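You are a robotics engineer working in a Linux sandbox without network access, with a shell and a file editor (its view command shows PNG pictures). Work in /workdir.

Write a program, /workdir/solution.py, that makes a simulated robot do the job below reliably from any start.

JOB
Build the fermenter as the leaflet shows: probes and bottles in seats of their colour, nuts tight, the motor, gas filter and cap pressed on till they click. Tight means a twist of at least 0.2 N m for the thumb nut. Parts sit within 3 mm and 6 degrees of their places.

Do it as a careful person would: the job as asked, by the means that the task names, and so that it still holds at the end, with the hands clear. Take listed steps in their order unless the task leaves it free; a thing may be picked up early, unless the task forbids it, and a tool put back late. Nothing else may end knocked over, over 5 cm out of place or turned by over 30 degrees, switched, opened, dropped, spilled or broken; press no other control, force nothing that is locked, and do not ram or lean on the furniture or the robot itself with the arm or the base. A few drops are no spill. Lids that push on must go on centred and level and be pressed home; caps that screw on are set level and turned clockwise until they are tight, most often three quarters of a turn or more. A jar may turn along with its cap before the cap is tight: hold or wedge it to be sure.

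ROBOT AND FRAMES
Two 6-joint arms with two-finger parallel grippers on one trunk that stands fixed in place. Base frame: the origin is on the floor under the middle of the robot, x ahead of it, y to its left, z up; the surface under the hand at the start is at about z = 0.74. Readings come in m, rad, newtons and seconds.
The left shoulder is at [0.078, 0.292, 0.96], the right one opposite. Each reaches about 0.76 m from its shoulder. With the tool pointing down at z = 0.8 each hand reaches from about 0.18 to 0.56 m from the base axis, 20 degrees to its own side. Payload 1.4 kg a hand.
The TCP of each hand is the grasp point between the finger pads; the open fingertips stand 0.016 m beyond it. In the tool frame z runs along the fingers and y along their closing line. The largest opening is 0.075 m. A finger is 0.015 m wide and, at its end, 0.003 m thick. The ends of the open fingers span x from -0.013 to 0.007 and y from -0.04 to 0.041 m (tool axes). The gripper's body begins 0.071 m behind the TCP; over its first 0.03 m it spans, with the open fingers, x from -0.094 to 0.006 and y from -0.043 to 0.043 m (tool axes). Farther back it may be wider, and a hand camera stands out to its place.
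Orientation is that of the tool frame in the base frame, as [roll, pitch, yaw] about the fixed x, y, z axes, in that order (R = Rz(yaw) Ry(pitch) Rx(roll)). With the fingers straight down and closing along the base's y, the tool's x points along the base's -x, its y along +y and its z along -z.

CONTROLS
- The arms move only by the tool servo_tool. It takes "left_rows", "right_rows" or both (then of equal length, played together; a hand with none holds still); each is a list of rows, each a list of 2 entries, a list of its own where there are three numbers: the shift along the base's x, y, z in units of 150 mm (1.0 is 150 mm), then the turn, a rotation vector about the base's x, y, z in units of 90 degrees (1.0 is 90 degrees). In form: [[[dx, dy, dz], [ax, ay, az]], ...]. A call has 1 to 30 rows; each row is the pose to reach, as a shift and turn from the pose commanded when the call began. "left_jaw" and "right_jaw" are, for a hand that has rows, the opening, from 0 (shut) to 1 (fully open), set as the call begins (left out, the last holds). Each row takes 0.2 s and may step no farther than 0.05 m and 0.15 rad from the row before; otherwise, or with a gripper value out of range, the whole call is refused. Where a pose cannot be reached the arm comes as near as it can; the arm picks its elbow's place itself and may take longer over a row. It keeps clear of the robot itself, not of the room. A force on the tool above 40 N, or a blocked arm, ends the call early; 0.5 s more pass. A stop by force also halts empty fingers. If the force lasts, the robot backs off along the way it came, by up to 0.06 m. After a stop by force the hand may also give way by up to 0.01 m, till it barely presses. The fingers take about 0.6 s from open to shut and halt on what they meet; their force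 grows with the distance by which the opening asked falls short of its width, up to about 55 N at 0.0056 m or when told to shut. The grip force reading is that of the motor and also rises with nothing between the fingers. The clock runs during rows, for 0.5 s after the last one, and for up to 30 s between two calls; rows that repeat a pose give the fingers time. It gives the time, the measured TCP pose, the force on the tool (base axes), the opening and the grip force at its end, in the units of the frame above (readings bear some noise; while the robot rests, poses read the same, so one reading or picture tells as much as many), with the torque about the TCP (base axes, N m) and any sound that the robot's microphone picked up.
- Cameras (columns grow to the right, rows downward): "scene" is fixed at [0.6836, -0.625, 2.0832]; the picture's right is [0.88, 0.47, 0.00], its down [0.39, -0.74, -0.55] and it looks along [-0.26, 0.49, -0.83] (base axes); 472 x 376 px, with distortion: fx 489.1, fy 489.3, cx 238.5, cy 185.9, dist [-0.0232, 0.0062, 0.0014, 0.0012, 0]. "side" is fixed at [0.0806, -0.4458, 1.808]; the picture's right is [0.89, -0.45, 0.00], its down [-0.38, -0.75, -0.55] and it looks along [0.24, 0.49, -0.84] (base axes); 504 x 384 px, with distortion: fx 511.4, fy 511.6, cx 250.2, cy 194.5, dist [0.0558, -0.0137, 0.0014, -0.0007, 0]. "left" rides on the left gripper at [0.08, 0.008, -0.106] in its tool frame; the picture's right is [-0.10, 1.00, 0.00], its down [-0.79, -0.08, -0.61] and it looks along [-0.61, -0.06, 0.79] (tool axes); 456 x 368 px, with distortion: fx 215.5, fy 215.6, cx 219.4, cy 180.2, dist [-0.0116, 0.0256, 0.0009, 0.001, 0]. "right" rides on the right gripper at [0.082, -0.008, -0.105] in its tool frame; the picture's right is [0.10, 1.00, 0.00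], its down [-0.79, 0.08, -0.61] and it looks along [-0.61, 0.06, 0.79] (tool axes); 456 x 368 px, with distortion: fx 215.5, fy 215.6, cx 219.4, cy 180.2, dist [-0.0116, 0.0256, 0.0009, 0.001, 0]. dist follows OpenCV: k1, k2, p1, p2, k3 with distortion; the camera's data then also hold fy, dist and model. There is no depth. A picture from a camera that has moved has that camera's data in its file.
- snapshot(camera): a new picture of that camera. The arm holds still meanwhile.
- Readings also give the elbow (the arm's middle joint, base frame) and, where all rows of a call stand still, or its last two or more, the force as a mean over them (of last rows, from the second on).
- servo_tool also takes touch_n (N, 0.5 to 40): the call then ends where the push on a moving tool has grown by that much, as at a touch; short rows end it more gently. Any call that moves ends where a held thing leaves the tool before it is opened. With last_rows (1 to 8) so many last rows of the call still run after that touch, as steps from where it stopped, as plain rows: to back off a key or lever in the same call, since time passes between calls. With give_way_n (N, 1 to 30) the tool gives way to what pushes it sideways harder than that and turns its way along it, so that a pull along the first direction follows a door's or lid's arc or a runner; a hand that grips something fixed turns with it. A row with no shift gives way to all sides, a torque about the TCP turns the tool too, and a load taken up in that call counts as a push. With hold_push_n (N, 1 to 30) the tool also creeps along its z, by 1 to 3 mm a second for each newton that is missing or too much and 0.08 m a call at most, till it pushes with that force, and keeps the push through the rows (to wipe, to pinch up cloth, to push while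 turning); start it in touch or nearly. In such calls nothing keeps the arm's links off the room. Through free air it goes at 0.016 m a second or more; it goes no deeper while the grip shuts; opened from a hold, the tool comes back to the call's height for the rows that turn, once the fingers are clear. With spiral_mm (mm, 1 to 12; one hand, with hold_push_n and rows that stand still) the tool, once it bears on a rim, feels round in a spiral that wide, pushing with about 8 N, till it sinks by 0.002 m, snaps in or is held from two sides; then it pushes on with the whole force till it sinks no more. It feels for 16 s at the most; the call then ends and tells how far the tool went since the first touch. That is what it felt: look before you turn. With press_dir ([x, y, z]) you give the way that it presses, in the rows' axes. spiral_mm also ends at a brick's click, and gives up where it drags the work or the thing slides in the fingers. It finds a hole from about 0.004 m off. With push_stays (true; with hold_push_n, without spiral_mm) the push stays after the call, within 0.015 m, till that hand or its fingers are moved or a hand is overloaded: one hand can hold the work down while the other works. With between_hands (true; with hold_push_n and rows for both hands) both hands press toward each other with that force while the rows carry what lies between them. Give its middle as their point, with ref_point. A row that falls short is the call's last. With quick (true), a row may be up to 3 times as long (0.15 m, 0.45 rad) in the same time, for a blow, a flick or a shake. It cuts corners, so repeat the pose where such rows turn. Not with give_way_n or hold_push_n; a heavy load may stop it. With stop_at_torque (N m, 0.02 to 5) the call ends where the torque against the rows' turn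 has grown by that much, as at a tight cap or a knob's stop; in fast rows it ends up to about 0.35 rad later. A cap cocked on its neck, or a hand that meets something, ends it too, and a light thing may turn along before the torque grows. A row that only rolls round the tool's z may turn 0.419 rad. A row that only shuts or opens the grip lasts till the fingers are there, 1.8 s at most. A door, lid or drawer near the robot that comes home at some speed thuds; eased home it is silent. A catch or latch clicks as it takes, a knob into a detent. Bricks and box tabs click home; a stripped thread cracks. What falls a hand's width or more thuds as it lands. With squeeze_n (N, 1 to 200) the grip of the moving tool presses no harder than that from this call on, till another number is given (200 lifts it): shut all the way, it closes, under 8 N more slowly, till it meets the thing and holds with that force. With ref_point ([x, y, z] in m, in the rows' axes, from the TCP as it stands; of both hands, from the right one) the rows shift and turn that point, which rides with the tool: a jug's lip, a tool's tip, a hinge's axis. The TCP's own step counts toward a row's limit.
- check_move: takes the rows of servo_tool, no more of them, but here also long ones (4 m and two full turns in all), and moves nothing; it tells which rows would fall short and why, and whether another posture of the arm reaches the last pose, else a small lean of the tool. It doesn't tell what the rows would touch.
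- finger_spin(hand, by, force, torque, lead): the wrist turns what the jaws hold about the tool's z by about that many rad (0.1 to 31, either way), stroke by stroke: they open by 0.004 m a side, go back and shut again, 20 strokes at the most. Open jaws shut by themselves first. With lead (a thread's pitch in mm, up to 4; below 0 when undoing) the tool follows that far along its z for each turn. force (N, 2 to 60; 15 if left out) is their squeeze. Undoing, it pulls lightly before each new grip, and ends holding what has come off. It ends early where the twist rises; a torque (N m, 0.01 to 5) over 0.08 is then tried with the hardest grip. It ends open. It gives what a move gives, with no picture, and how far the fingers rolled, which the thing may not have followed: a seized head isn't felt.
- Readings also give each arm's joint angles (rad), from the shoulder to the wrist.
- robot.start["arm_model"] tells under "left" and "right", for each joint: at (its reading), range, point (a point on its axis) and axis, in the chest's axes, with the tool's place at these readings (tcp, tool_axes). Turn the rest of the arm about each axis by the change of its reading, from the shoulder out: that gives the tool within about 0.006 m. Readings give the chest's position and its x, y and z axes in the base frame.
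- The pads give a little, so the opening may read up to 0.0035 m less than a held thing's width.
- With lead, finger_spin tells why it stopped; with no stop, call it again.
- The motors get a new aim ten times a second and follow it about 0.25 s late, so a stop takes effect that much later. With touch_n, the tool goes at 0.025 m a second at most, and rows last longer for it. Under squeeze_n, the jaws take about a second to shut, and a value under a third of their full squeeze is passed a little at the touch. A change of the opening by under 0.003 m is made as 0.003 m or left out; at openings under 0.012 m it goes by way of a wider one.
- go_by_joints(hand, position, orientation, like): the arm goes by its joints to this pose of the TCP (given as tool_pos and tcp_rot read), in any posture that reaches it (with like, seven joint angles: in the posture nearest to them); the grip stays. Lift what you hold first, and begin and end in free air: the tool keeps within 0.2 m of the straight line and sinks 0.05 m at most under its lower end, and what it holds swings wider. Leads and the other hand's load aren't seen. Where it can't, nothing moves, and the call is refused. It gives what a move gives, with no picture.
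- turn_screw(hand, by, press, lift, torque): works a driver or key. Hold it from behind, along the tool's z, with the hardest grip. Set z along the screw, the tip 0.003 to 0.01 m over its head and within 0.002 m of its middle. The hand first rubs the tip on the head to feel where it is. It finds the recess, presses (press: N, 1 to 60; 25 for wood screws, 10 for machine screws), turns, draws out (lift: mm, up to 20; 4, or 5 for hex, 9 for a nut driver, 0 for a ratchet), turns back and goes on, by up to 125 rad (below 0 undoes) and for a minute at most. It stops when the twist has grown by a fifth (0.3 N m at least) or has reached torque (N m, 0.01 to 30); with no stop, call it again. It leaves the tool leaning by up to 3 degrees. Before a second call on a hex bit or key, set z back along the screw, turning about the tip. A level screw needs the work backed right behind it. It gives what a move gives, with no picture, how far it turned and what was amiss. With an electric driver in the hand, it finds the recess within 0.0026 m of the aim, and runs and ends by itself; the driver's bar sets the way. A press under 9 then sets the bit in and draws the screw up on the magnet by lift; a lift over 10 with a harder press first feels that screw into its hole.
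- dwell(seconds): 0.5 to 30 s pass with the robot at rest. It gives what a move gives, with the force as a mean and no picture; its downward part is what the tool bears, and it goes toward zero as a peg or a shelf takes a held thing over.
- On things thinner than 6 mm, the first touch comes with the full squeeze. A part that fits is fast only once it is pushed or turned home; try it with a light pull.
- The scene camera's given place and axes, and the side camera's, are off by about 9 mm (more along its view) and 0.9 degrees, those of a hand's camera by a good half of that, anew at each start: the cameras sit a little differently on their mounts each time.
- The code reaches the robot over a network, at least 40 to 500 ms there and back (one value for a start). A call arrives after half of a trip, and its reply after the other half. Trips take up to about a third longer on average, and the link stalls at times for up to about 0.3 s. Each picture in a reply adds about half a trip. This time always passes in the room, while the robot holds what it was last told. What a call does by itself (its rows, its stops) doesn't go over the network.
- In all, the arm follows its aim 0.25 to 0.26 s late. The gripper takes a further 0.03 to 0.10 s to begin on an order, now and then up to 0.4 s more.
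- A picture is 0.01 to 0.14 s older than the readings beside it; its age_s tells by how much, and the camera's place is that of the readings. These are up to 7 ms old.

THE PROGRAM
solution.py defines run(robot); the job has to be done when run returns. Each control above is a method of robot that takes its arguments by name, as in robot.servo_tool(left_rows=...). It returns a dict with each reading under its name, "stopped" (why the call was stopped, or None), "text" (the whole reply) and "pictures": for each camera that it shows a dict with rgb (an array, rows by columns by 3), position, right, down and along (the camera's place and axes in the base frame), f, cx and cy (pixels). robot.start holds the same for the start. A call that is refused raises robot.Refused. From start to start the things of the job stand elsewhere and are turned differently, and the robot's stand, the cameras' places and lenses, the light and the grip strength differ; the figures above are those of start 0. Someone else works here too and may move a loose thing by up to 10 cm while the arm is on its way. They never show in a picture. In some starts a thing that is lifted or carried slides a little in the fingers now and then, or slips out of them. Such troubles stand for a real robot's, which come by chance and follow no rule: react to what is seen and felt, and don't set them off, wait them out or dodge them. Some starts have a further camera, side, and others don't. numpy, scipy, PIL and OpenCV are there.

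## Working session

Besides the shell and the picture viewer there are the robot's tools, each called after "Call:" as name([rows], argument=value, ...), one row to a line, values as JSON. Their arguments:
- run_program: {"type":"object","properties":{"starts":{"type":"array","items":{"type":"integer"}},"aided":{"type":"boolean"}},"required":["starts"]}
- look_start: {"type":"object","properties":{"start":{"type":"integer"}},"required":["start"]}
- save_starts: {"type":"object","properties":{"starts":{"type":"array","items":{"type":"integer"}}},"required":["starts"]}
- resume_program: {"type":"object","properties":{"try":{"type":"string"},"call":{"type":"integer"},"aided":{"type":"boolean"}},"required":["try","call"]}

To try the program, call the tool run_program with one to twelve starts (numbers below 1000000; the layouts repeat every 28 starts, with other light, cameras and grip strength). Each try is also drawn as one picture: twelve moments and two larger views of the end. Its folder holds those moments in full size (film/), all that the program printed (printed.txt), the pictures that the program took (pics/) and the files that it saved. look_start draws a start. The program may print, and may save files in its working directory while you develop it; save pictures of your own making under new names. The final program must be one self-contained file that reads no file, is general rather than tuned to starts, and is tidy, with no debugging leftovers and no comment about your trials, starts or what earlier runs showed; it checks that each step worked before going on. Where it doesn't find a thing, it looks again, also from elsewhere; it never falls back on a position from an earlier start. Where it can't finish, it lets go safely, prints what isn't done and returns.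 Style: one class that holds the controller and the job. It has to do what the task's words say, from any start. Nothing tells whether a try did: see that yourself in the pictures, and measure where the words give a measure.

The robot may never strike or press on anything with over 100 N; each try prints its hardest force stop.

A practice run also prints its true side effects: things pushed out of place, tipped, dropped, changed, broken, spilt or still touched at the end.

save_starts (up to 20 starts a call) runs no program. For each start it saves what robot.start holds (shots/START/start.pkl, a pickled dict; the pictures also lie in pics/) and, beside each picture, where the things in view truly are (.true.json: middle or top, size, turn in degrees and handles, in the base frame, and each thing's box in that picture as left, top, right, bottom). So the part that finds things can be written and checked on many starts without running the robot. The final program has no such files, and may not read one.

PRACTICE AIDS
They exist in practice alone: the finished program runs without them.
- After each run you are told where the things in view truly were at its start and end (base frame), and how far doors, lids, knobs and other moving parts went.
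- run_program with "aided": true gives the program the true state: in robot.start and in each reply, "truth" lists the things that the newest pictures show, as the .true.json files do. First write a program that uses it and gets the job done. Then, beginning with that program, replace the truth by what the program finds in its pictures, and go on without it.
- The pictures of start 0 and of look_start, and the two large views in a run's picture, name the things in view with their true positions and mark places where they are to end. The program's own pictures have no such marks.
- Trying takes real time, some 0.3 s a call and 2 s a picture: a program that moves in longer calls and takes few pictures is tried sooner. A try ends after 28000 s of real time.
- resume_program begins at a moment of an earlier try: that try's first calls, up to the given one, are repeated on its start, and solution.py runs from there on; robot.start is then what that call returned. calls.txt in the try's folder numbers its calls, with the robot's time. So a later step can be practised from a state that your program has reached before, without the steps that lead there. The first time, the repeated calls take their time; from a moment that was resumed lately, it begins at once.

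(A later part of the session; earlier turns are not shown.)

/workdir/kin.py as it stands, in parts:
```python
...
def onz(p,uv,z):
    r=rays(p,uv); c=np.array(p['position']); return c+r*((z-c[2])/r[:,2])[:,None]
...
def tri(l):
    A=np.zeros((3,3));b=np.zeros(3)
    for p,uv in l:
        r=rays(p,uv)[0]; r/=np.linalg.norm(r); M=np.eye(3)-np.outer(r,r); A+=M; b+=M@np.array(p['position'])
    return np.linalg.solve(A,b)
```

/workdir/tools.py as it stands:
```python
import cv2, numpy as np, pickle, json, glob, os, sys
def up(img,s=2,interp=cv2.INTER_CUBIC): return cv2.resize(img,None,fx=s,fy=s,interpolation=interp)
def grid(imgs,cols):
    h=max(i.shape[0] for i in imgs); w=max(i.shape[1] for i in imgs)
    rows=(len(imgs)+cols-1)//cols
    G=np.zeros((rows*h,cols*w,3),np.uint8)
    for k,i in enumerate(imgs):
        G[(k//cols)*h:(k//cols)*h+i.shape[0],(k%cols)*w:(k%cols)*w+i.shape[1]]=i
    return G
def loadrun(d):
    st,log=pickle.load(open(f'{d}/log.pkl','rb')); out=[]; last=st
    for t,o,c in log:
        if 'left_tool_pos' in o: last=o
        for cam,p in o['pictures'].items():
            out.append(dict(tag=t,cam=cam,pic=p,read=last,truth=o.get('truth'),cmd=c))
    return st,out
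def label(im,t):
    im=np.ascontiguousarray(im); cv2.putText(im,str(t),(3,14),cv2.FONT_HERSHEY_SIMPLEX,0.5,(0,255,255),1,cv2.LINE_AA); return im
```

View /workdir/v/a.png

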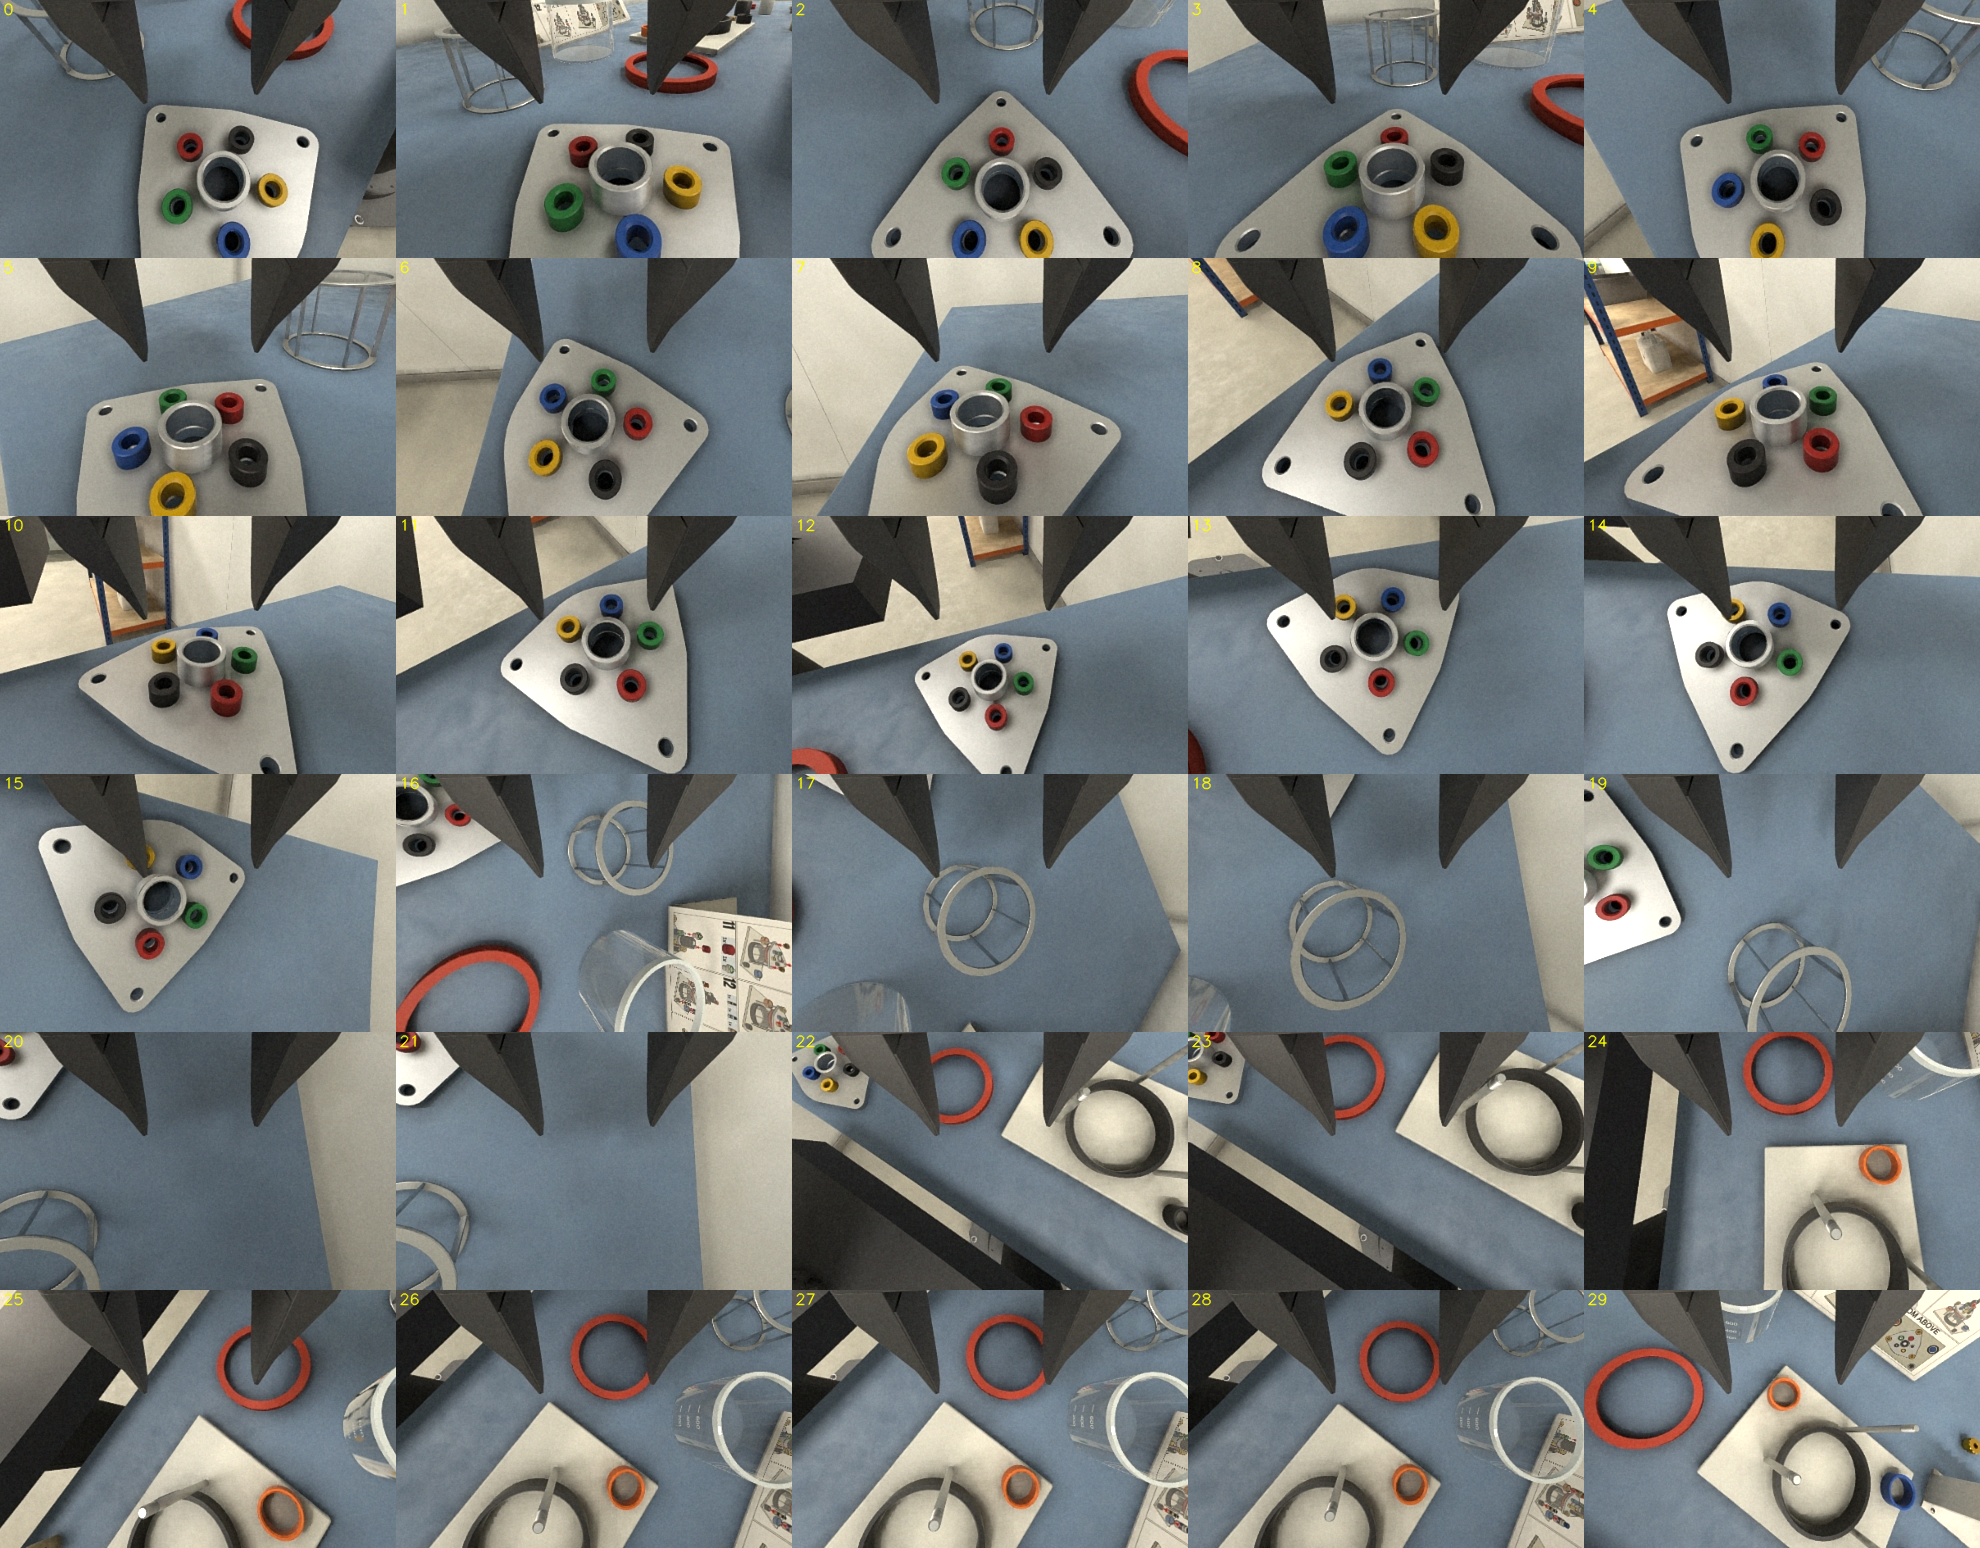

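View /workdir/v/b.png

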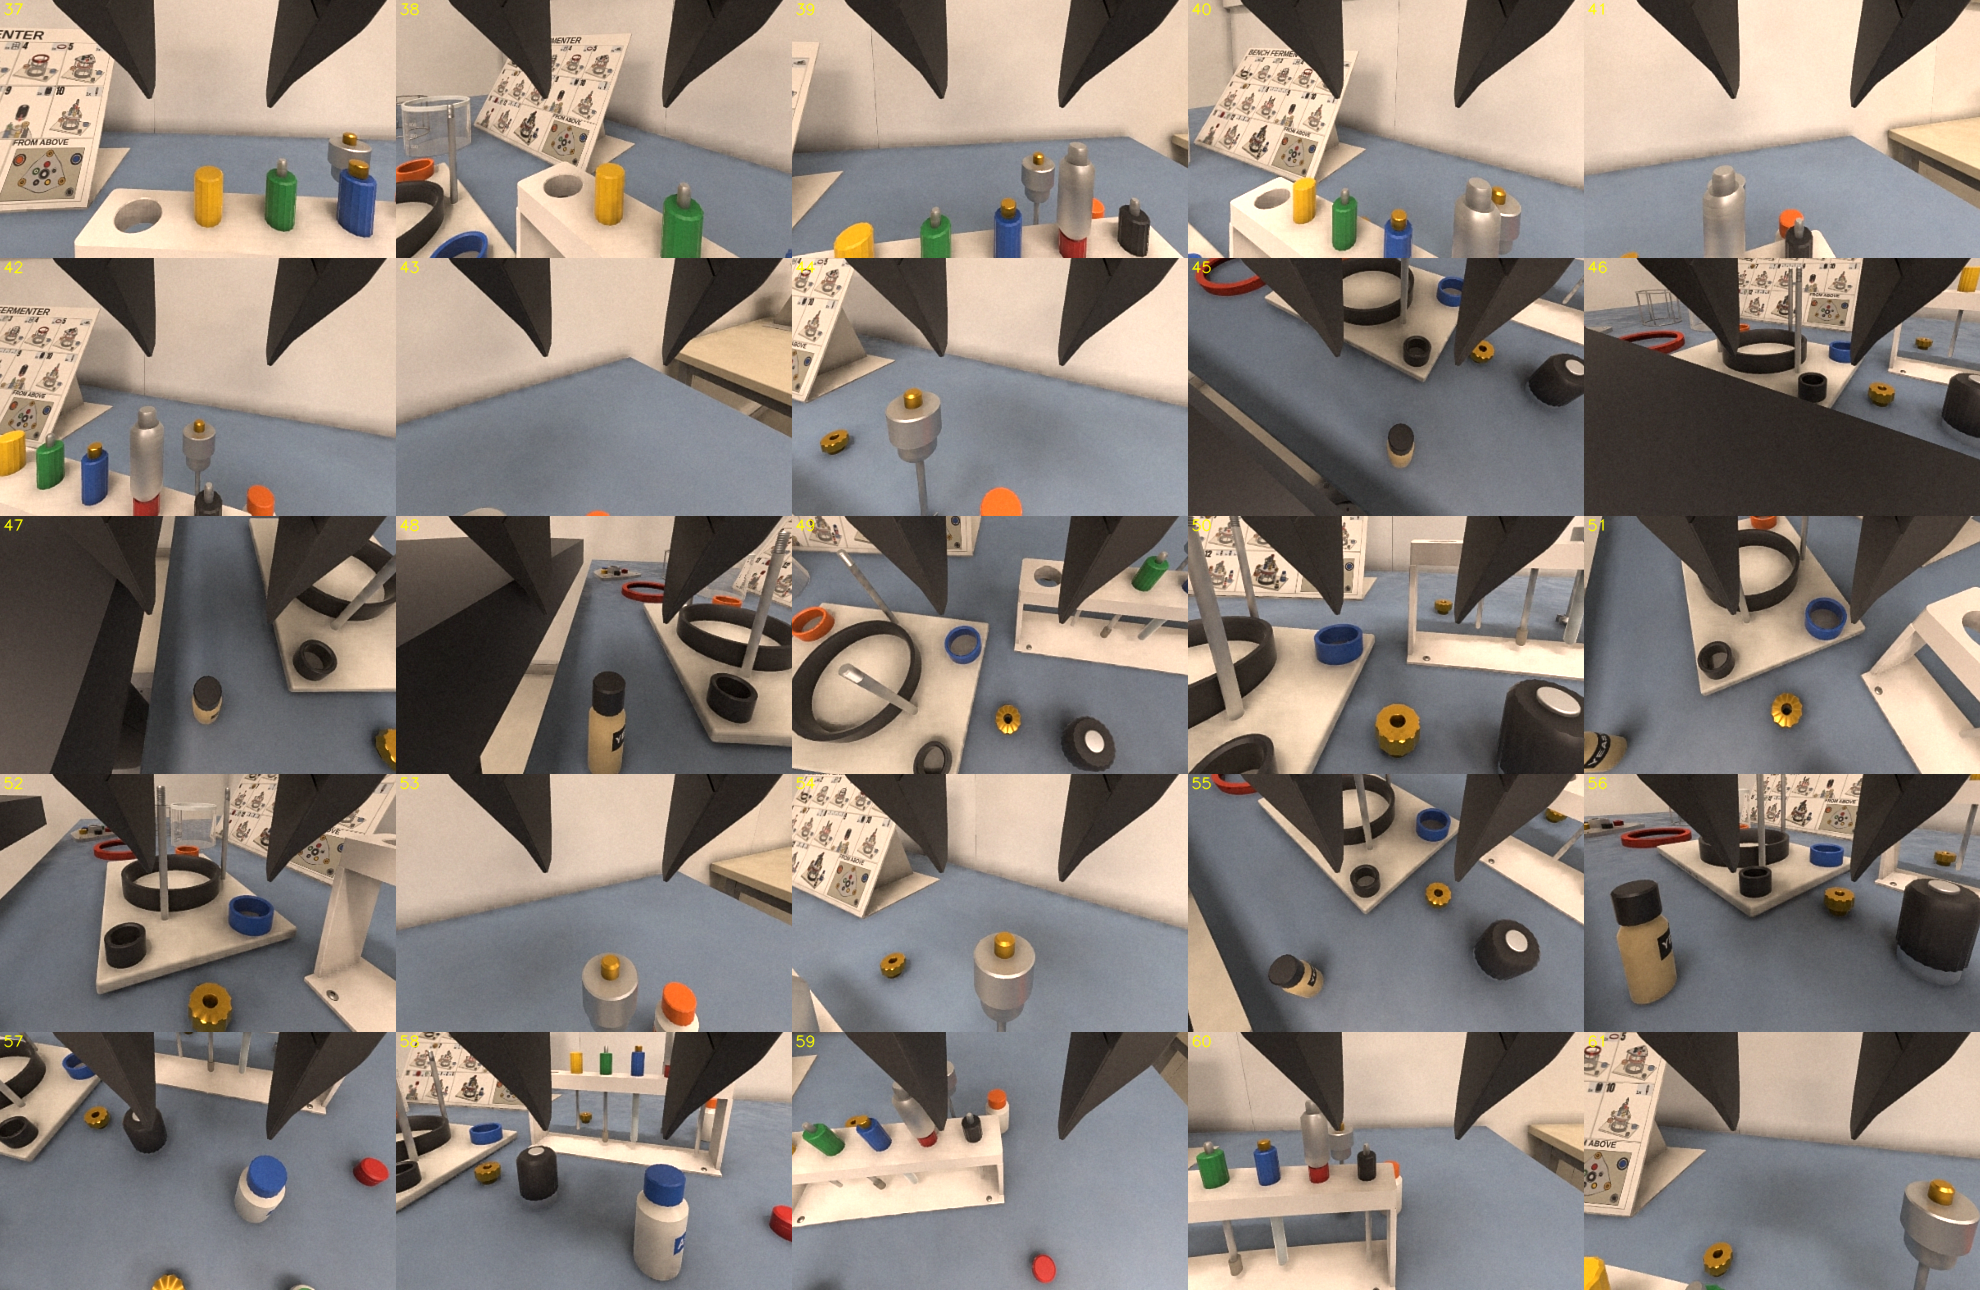

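```bash
cd /workdir && python3 -c "
from tools import *
from kin import *
np.set_printoptions(precision=3,suppress=True,linewidth=150)
seen={}
for s in (27,20,35):
  st,log=pickle.load(open(f'runs/006_start{s}/log.pkl','rb')); n=0;k0=0
  for t,o,c in log:
    for th in o.get('truth',[]): seen[th['name']]=th
    if t!='move': k0+=1
    for k in o:
      if 'reach' in k and n<4: h=k.split()[0]; n+=1; print(s,k0,k[:5],o[k][:200],o[h+'_joint angles'],c[h][0])
for n in list(seen)[14:]: print(seen[n])
print([len(o.get('truth',[])) for t,o,c in log][:20])
st,V=loadrun('runs/006_start27')
print(V[0]['truth'])
cv2.imwrite('v/a.png',grid([label(cv2.convertScaleAbs(v['pic']['rgb'][::-1,::-1,::-1][110:,30:-30],alpha=1.2),i) for i,v in enumerate(V) if v['cam']=='left'][11:41],5))
"
```

```text
20 10 left  row 3 (row 3: joint 4, 6 at its end (1 is at the shoulder); short by 0.008 m and 0.087 rad) [-0.731, 0.199, 0.0, 1.611, 1.504, 2.077, 2.033] [0.371 0.303 0.985]
20 12 left  row 4 (row 4: joint 4, 6 at its end (1 is at the shoulder); short by 0.004 m and 0.105 rad) [-1.018, 0.253, 0.0, 1.513, 1.52, 1.646, 1.997] [0.385 0.351 0.985]
20 14 left  row 4 (row 4: joint 6 at its end (1 is at the shoulder); short by 0.005 m and 0.105 rad) [-1.274, -0.012, 0.0, 1.901, 1.164, 1.304, 2.037] [0.357 0.393 0.985]
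20 16 left  row 13 (row 13: joint 4 at its end (1 is at the shoulder); short by 0.003 m and 0.035 rad) [-0.93, 0.679, 0.0, 1.189, 1.497, 0.819, 0.618] [0.526 0.327 0.985]
35 47 right row 5 (row 5: the arm would meet the robot's body; short by 0.015 m and 0.0 rad) [0.227, -0.23, 0.0, 2.782, 0.014, 1.566, 0.009] [ 0.301 -0.245  0.808]
{'name': 'stirrer motor', 'centre': [0.345, -0.189, 0.768], 'size': [0.04, 0.04, 0.057], 'yaw': -127.0, 'tilt': 0, 'foot_top_z': [0.74, 0.797]}
{'name': 'gas filter', 'centre': [0.474, 0.096, 0.757], 'size': [0.026, 0.026, 0.035], 'yaw': 73.0, 'tilt': 0, 'foot_top_z': [0.74, 0.775]}
[16, 16, 16, 16, 16, 16, 16, 16, 16, 16, 16, 16, 16, 16, 16, 16, 16, 16, 16, 16]
[{'name': 'culture vessel', 'centre': [0.474, 0.375, 0.792], 'size': [0.116, 0.116, 0.105], 'yaw': 167.0, 'tilt': 0, 'foot_top_z': [0.74, 0.845]}, {'name': 'baffle cage', 'centre': [0.458, 0.646, 0.784], 'size': [0.102, 0.102, 0.088], 'yaw': 73.0, 'tilt': 0, 'foot_top_z': [0.74, 0.828]}, {'name': 'sealing ring', 'centre': [0.285, 0.407, 0.748], 'size': [0.126, 0.126, 0.016], 'yaw': -105.0, 'tilt': 0, 'foot_top_z': [0.74, 0.756]}, {'name': 'fermenter head', 'centre': [0.244, 0.606, 0.755], 'size': [0.173, 0.155, 0.03], 'yaw': 104.0, 'tilt': 0, 'foot_top_z': [0.74, 0.77], 'handles': [[0.257, 0.609, 0.764]]}, {'name': 'stirrer', 'centre': [0.499, -0.052, 0.812], 'size': [0.036, 0.036, 0.144], 'yaw': -142.0, 'tilt': 0, 'foot_top_z': [0.74, 0.884]}, {'name': 'blue acidity probe', 'centre': [0.431, -0.188, 0.83], 'size': [0.018, 0.018, 0.14], 'yaw': -90.0, 'tilt': 0, 'foot_top_z': [0.76, 0.9]}, {'name': 'yellow temperature probe', 'centre': [0.431, -0.098, 0.83], 'size': [0.018, 0.018, 0.12], 'yaw': -90.0, 'tilt': 0, 'foot_top_z': [0.77, 0.89]}, {'name': 'black sampling tube', 'centre': [0.431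, -0.278, 0.823], 'size': [0.018, 0.018, 0.142], 'yaw': -90.0, 'tilt': 0, 'foot_top_z': [0.752, 0.894]}, {'name': 'green gas tube', 'centre': [0.431, -0.143, 0.827], 'size': [0.018, 0.018, 0.146], 'yaw': -90.0, 'tilt': 0, 'foot_top_z': [0.754, 0.9]}, {'name': 'red condenser', 'centre': [0.431, -0.233, 0.886], 'size': [0.022, 0.022, 0.1], 'yaw': -90.0, 'tilt': 0, 'foot_top_z': [0.836, 0.936]}, {'name': 'acid bottle', 'centre': [0.3, -0.106, 0.778], 'size': [0.036, 0.036, 0.076], 'yaw': -97.0, 'tilt': 0, 'foot_top_z': [0.74, 0.816]}, {'name': 'alkali bottle', 'centre': [0.226, -0.327, 0.778], 'size': [0.036, 0.036, 0.076], 'yaw': 76.0, 'tilt': 0, 'foot_top_z': [0.74, 0.816]}, {'name': 'inoculum vial', 'centre': [0.323, -0.277, 0.772], 'size': [0.022, 0.022, 0.064], 'yaw': -83.0, 'tilt': 0, 'foot_top_z': [0.74, 0.804]}, {'name': 'thumb nut', 'centre': [0.334, -0.048, 0.749], 'size': [0.028, 0.028, 0.019], 'yaw': 143.0, 'tilt': 0, 'foot_top_z': [0.74, 0.759]}, {'name': 'thumb nut', 'centre': [0.176, 0.092, 0.749], 'size': [0.028, 0.028, 0.019], 'yaw': -102.0, 'tilt': 0, 'foot_top_z': [0.74, 0.759]}, {'name': 'thumb nut', 'centre': [0.235, -0.091, 0.749], 'size': [0.028, 0.028, 0.019], 'yaw': 170.0, 'tilt': 0, 'foot_top_z': [0.74, 0.759]}]
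```

View /workdir/v/a.png

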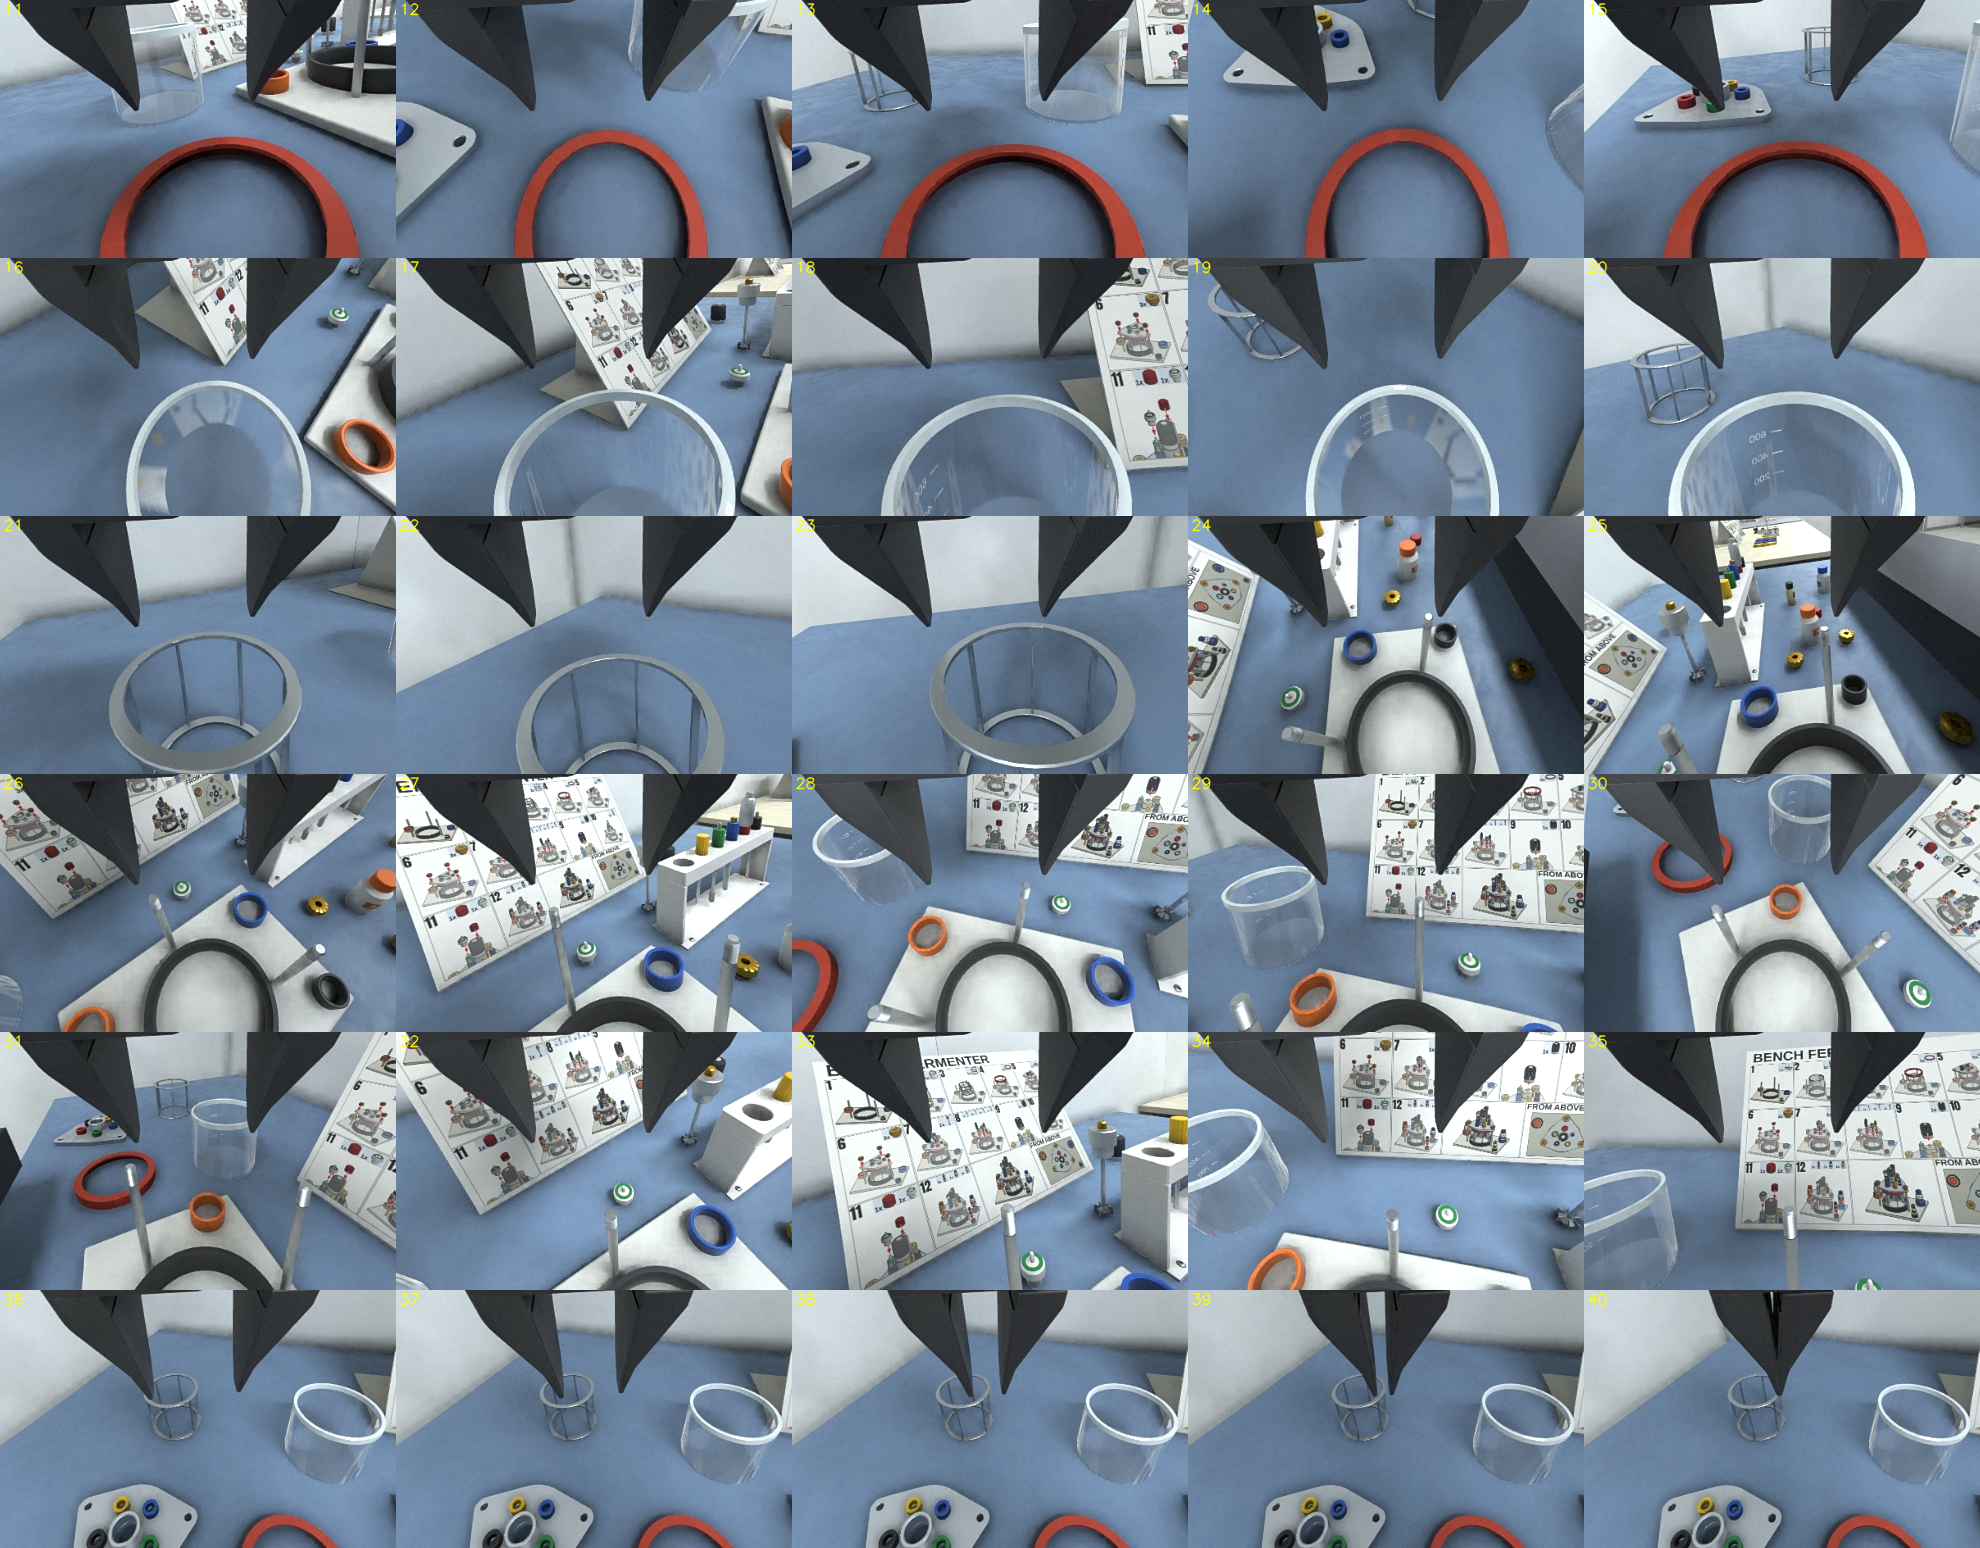

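```bash
cd /workdir && python3 -c "
from tools import *
st,V=loadrun('runs/006_start27');st,W=loadrun('runs/006_start35')
L=[('27_%d'%i,v) for i,v in enumerate(V) if v['cam']=='right'][9:]+[('35_%d'%i,v) for i,v in enumerate(W) if v['cam']=='right'][8:22]
cv2.imwrite('v/a.png',grid([label(cv2.convertScaleAbs(v['pic']['rgb'][::-1,::-1,::-1][110:,30:-30],alpha=1.2),i) for i,v in L],5))
"; which gcc cc
```

```text
which: no gcc in (/usr/local/sbin:/usr/local/bin:/usr/sbin:/usr/bin:/sbin:/bin)
which: no cc in (/usr/local/sbin:/usr/local/bin:/usr/sbin:/usr/bin:/sbin:/bin)
```

View /workdir/v/a.png

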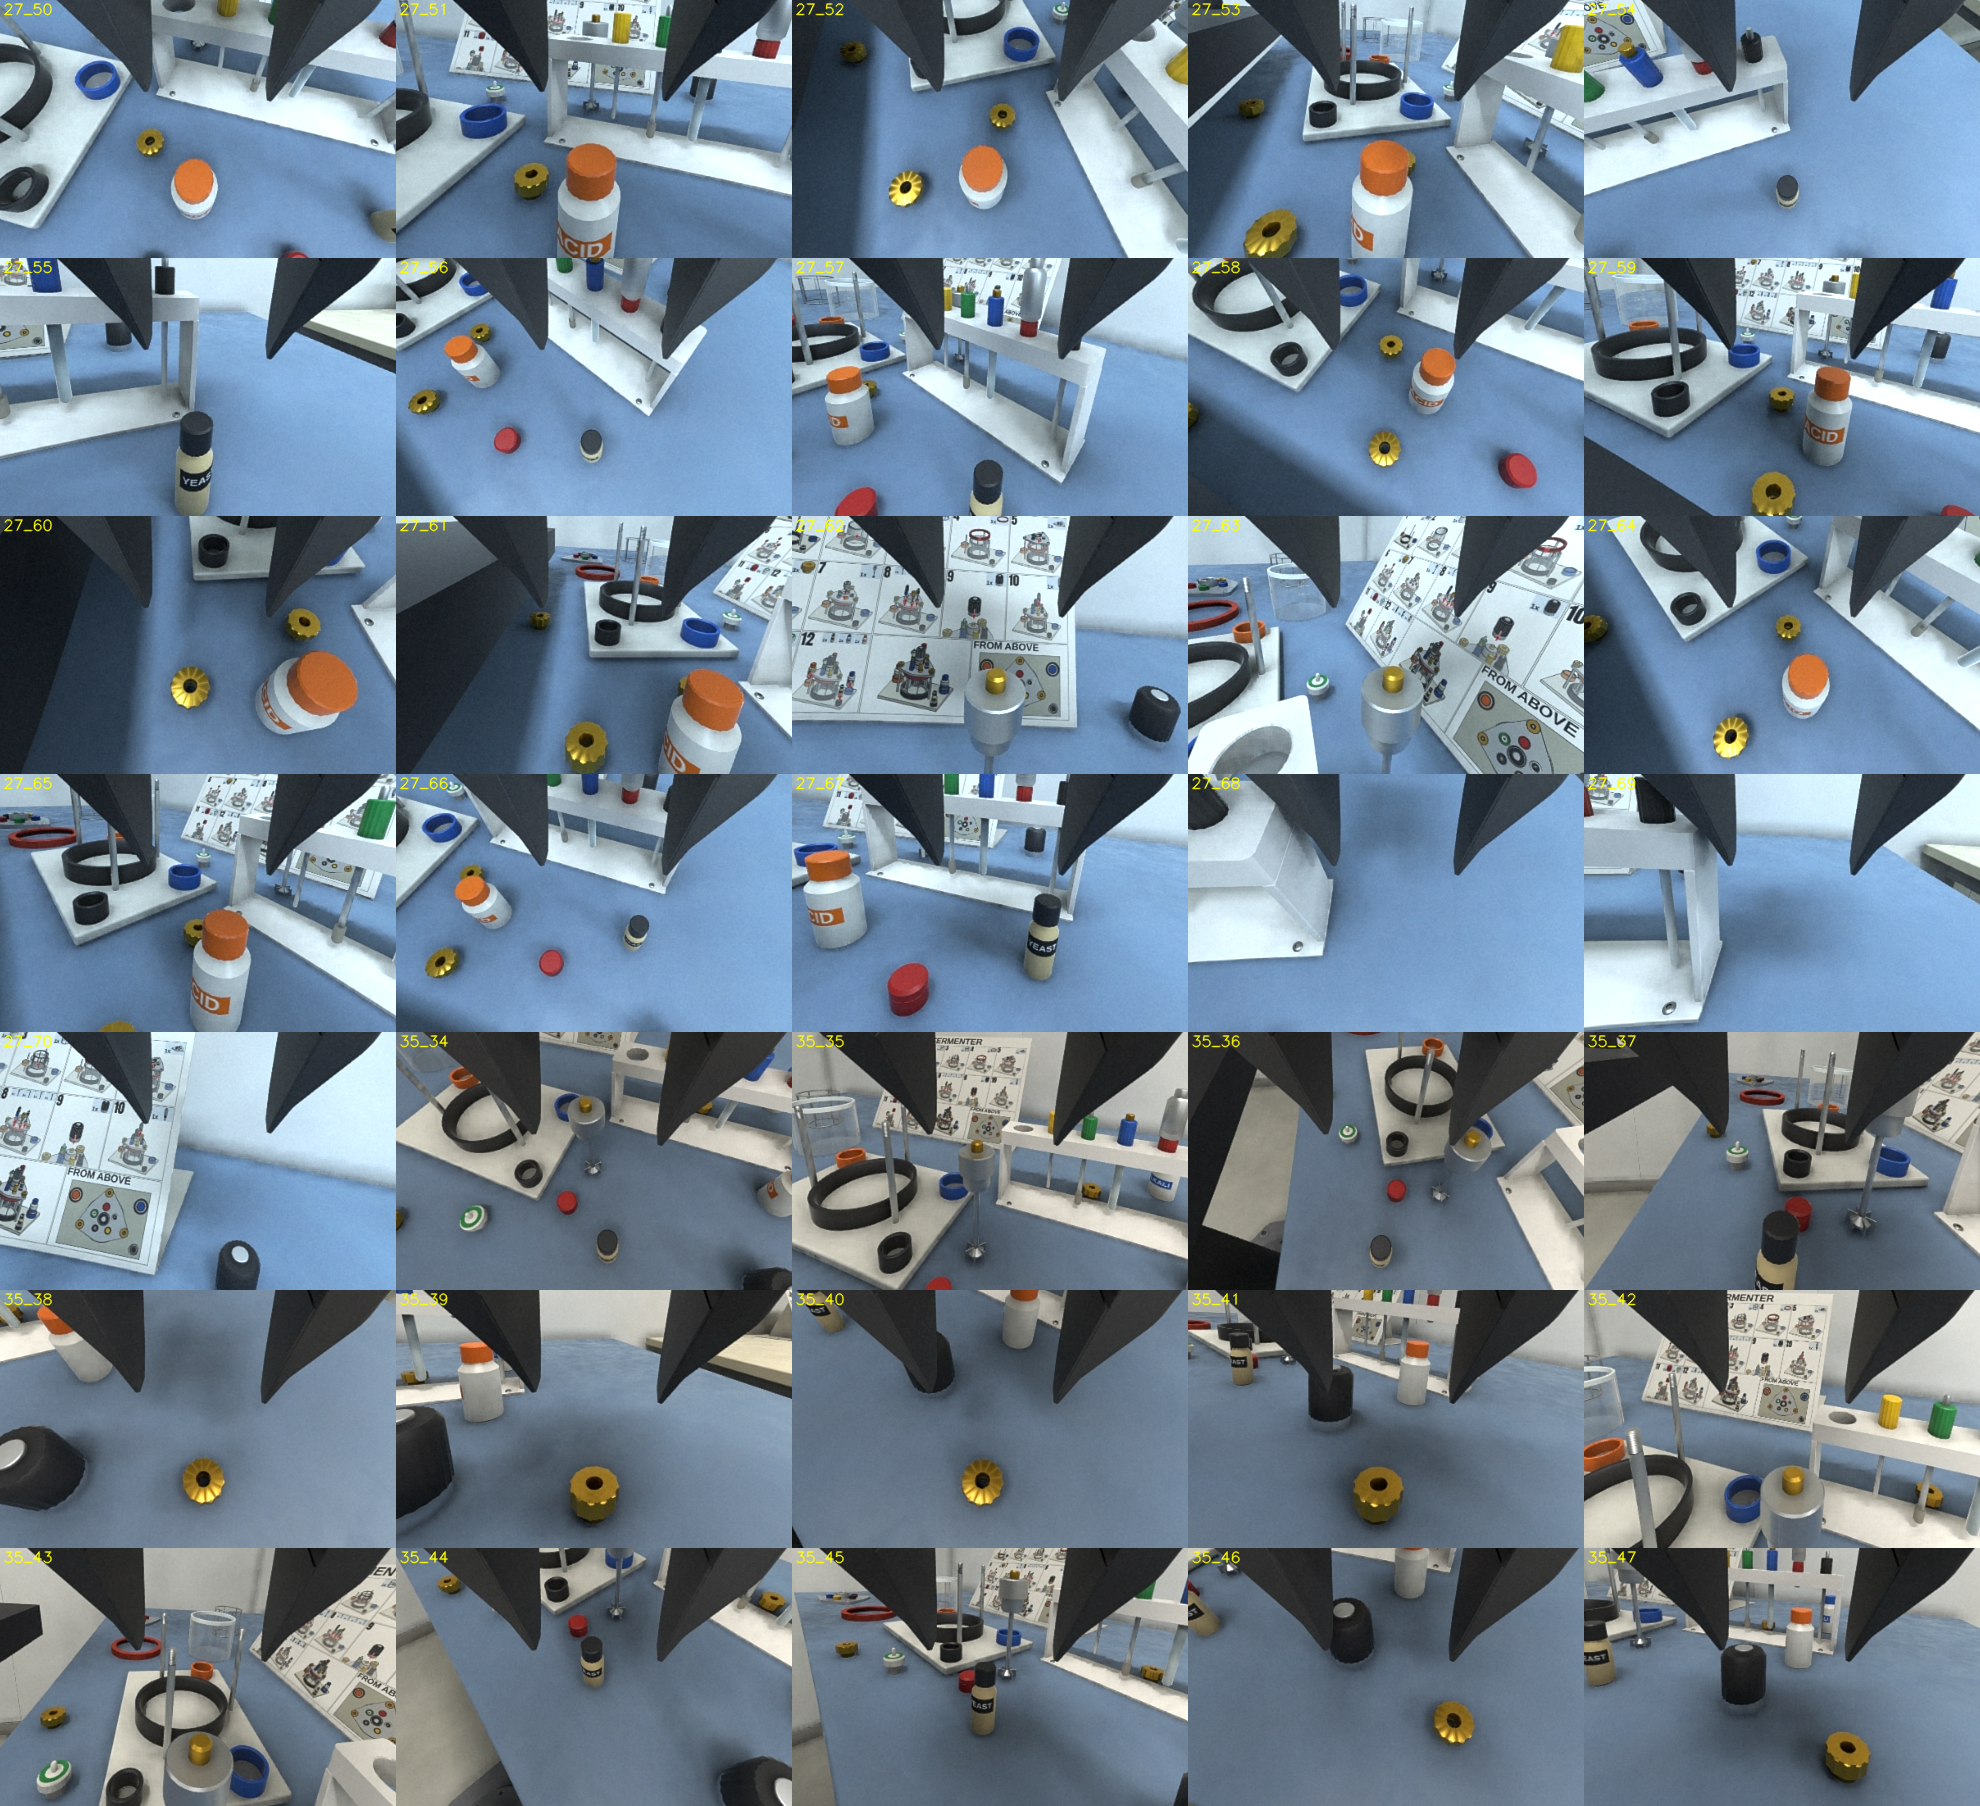

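```bash
cd /workdir
python3 -c "
from kin import *
from tools import *
np.set_printoptions(precision=3,suppress=True)
d=pickle.load(open('shots/0/start.pkl','rb'));P=d['pictures']
for n,a,b in [('orange',(617,329),(1490,283)),('blue',(562,432),(1572,411)),('black',(491,404),(1482,454)),('ring',(560,364),(1489,360)),('post0',(610,343),(1547,281)),('post-',(528,353),(1496,361)),('c1',(474,415),(1476,478)),('rackTL',(563,447),(1622,408)),('rackTR',(591,456),(1660,392)),('rackB',(502,630),(1810,607)),('yel',(554,484),(1678,436)),('plate',(58,550),(1435,650))]:
    X=tri([(P['scene'],np.array(a)/2),(P['side'],np.array([b[0]-1008,b[1]])/2)]);print(n,X,X-[0.386,0.207,0.74])
print(tri([(P['scene'],np.array((384,146))/2),(P['side'],np.array([1042-1008,321])/2)]))
for z in (0.82,0.86,0.88):print(onz(P['scene'],np.array([(58,550),(384,146),(350,425)])/2,z),onz(P['side'],np.array([(1242-1008,250),(1042-1008,321),(1435-1008,650)])/2,z))
st,V=loadrun('runs/006_start35')
def tick(im,x0,y0,s):
    im=np.ascontiguousarray(im)
    for x in range(0,456,20): cv2.putText(im,str(x),(int((x-x0+.5)*s)-8,22),0,.35,(0,255,255)); 
    for y in range(0,368,20): cv2.putText(im,str(y),(0,int((y-y0+.5)*s)+3),0,.35,(0,255,255))
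    for x in range(0,456,20):
        for y in range(0,368,20): cv2.circle(im,(int((x-x0+.5)*s),int((y-y0+.5)*s)),1,(0,255,255),-1)
    return im
g=lambda a:(255*(a/255.)**0.55).astype(np.uint8)
st,W=loadrun('runs/006_start20')
cv2.imwrite('v/a.png',grid([tick(up(g(v['pic']['rgb'][120:,60:410,::-1]),2.8),60,120,2.8) for v in (V[21],V[25],V[26],W[34])],2))
"
```

```text
orange [0.442 0.334 0.751] [0.056 0.127 0.011]
blue [0.444 0.111 0.75 ] [ 0.058 -0.096  0.01 ]
black [0.321 0.108 0.746] [-0.065 -0.099  0.006]
ring [0.387 0.225 0.75 ] [0.001 0.018 0.01 ]
post0 [0.464 0.222 0.867] [0.078 0.015 0.127]
post- [0.361 0.149 0.862] [-0.025 -0.058  0.122]
c1 [0.303 0.086 0.734] [-0.083 -0.121 -0.006]
rackTL [0.47  0.047 0.827] [ 0.084 -0.16   0.087]
rackTR [0.514 0.043 0.841] [ 0.128 -0.164  0.101]
rackB [ 0.516 -0.241  0.837] [ 0.13  -0.448  0.097]
yel [ 0.49  -0.03   0.866] [ 0.104 -0.237  0.126]
plate [ 0.15  -0.384  1.281] [-0.236 -0.591  0.541]
[-0.085  0.468  0.82 ]
[[-0.082 -0.421  0.82 ]
 [-0.086  0.471  0.82 ]
 [ 0.172 -0.061  0.82 ]] [[ 0.162  0.466  0.82 ]
 [-0.085  0.465  0.82 ]
 [ 0.167 -0.112  0.82 ]]
[[-0.058 -0.427  0.86 ]
 [-0.062  0.436  0.86 ]
 [ 0.188 -0.078  0.86 ]] [[ 0.159  0.429  0.86 ]
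 [-0.078  0.428  0.86 ]
 [ 0.163 -0.126  0.86 ]]
[[-0.045 -0.43   0.88 ]
 [-0.05   0.419  0.88 ]
 [ 0.196 -0.087  0.88 ]] [[ 0.157  0.411  0.88 ]
 [-0.075  0.409  0.88 ]
 [ 0.161 -0.132  0.88 ]]
```

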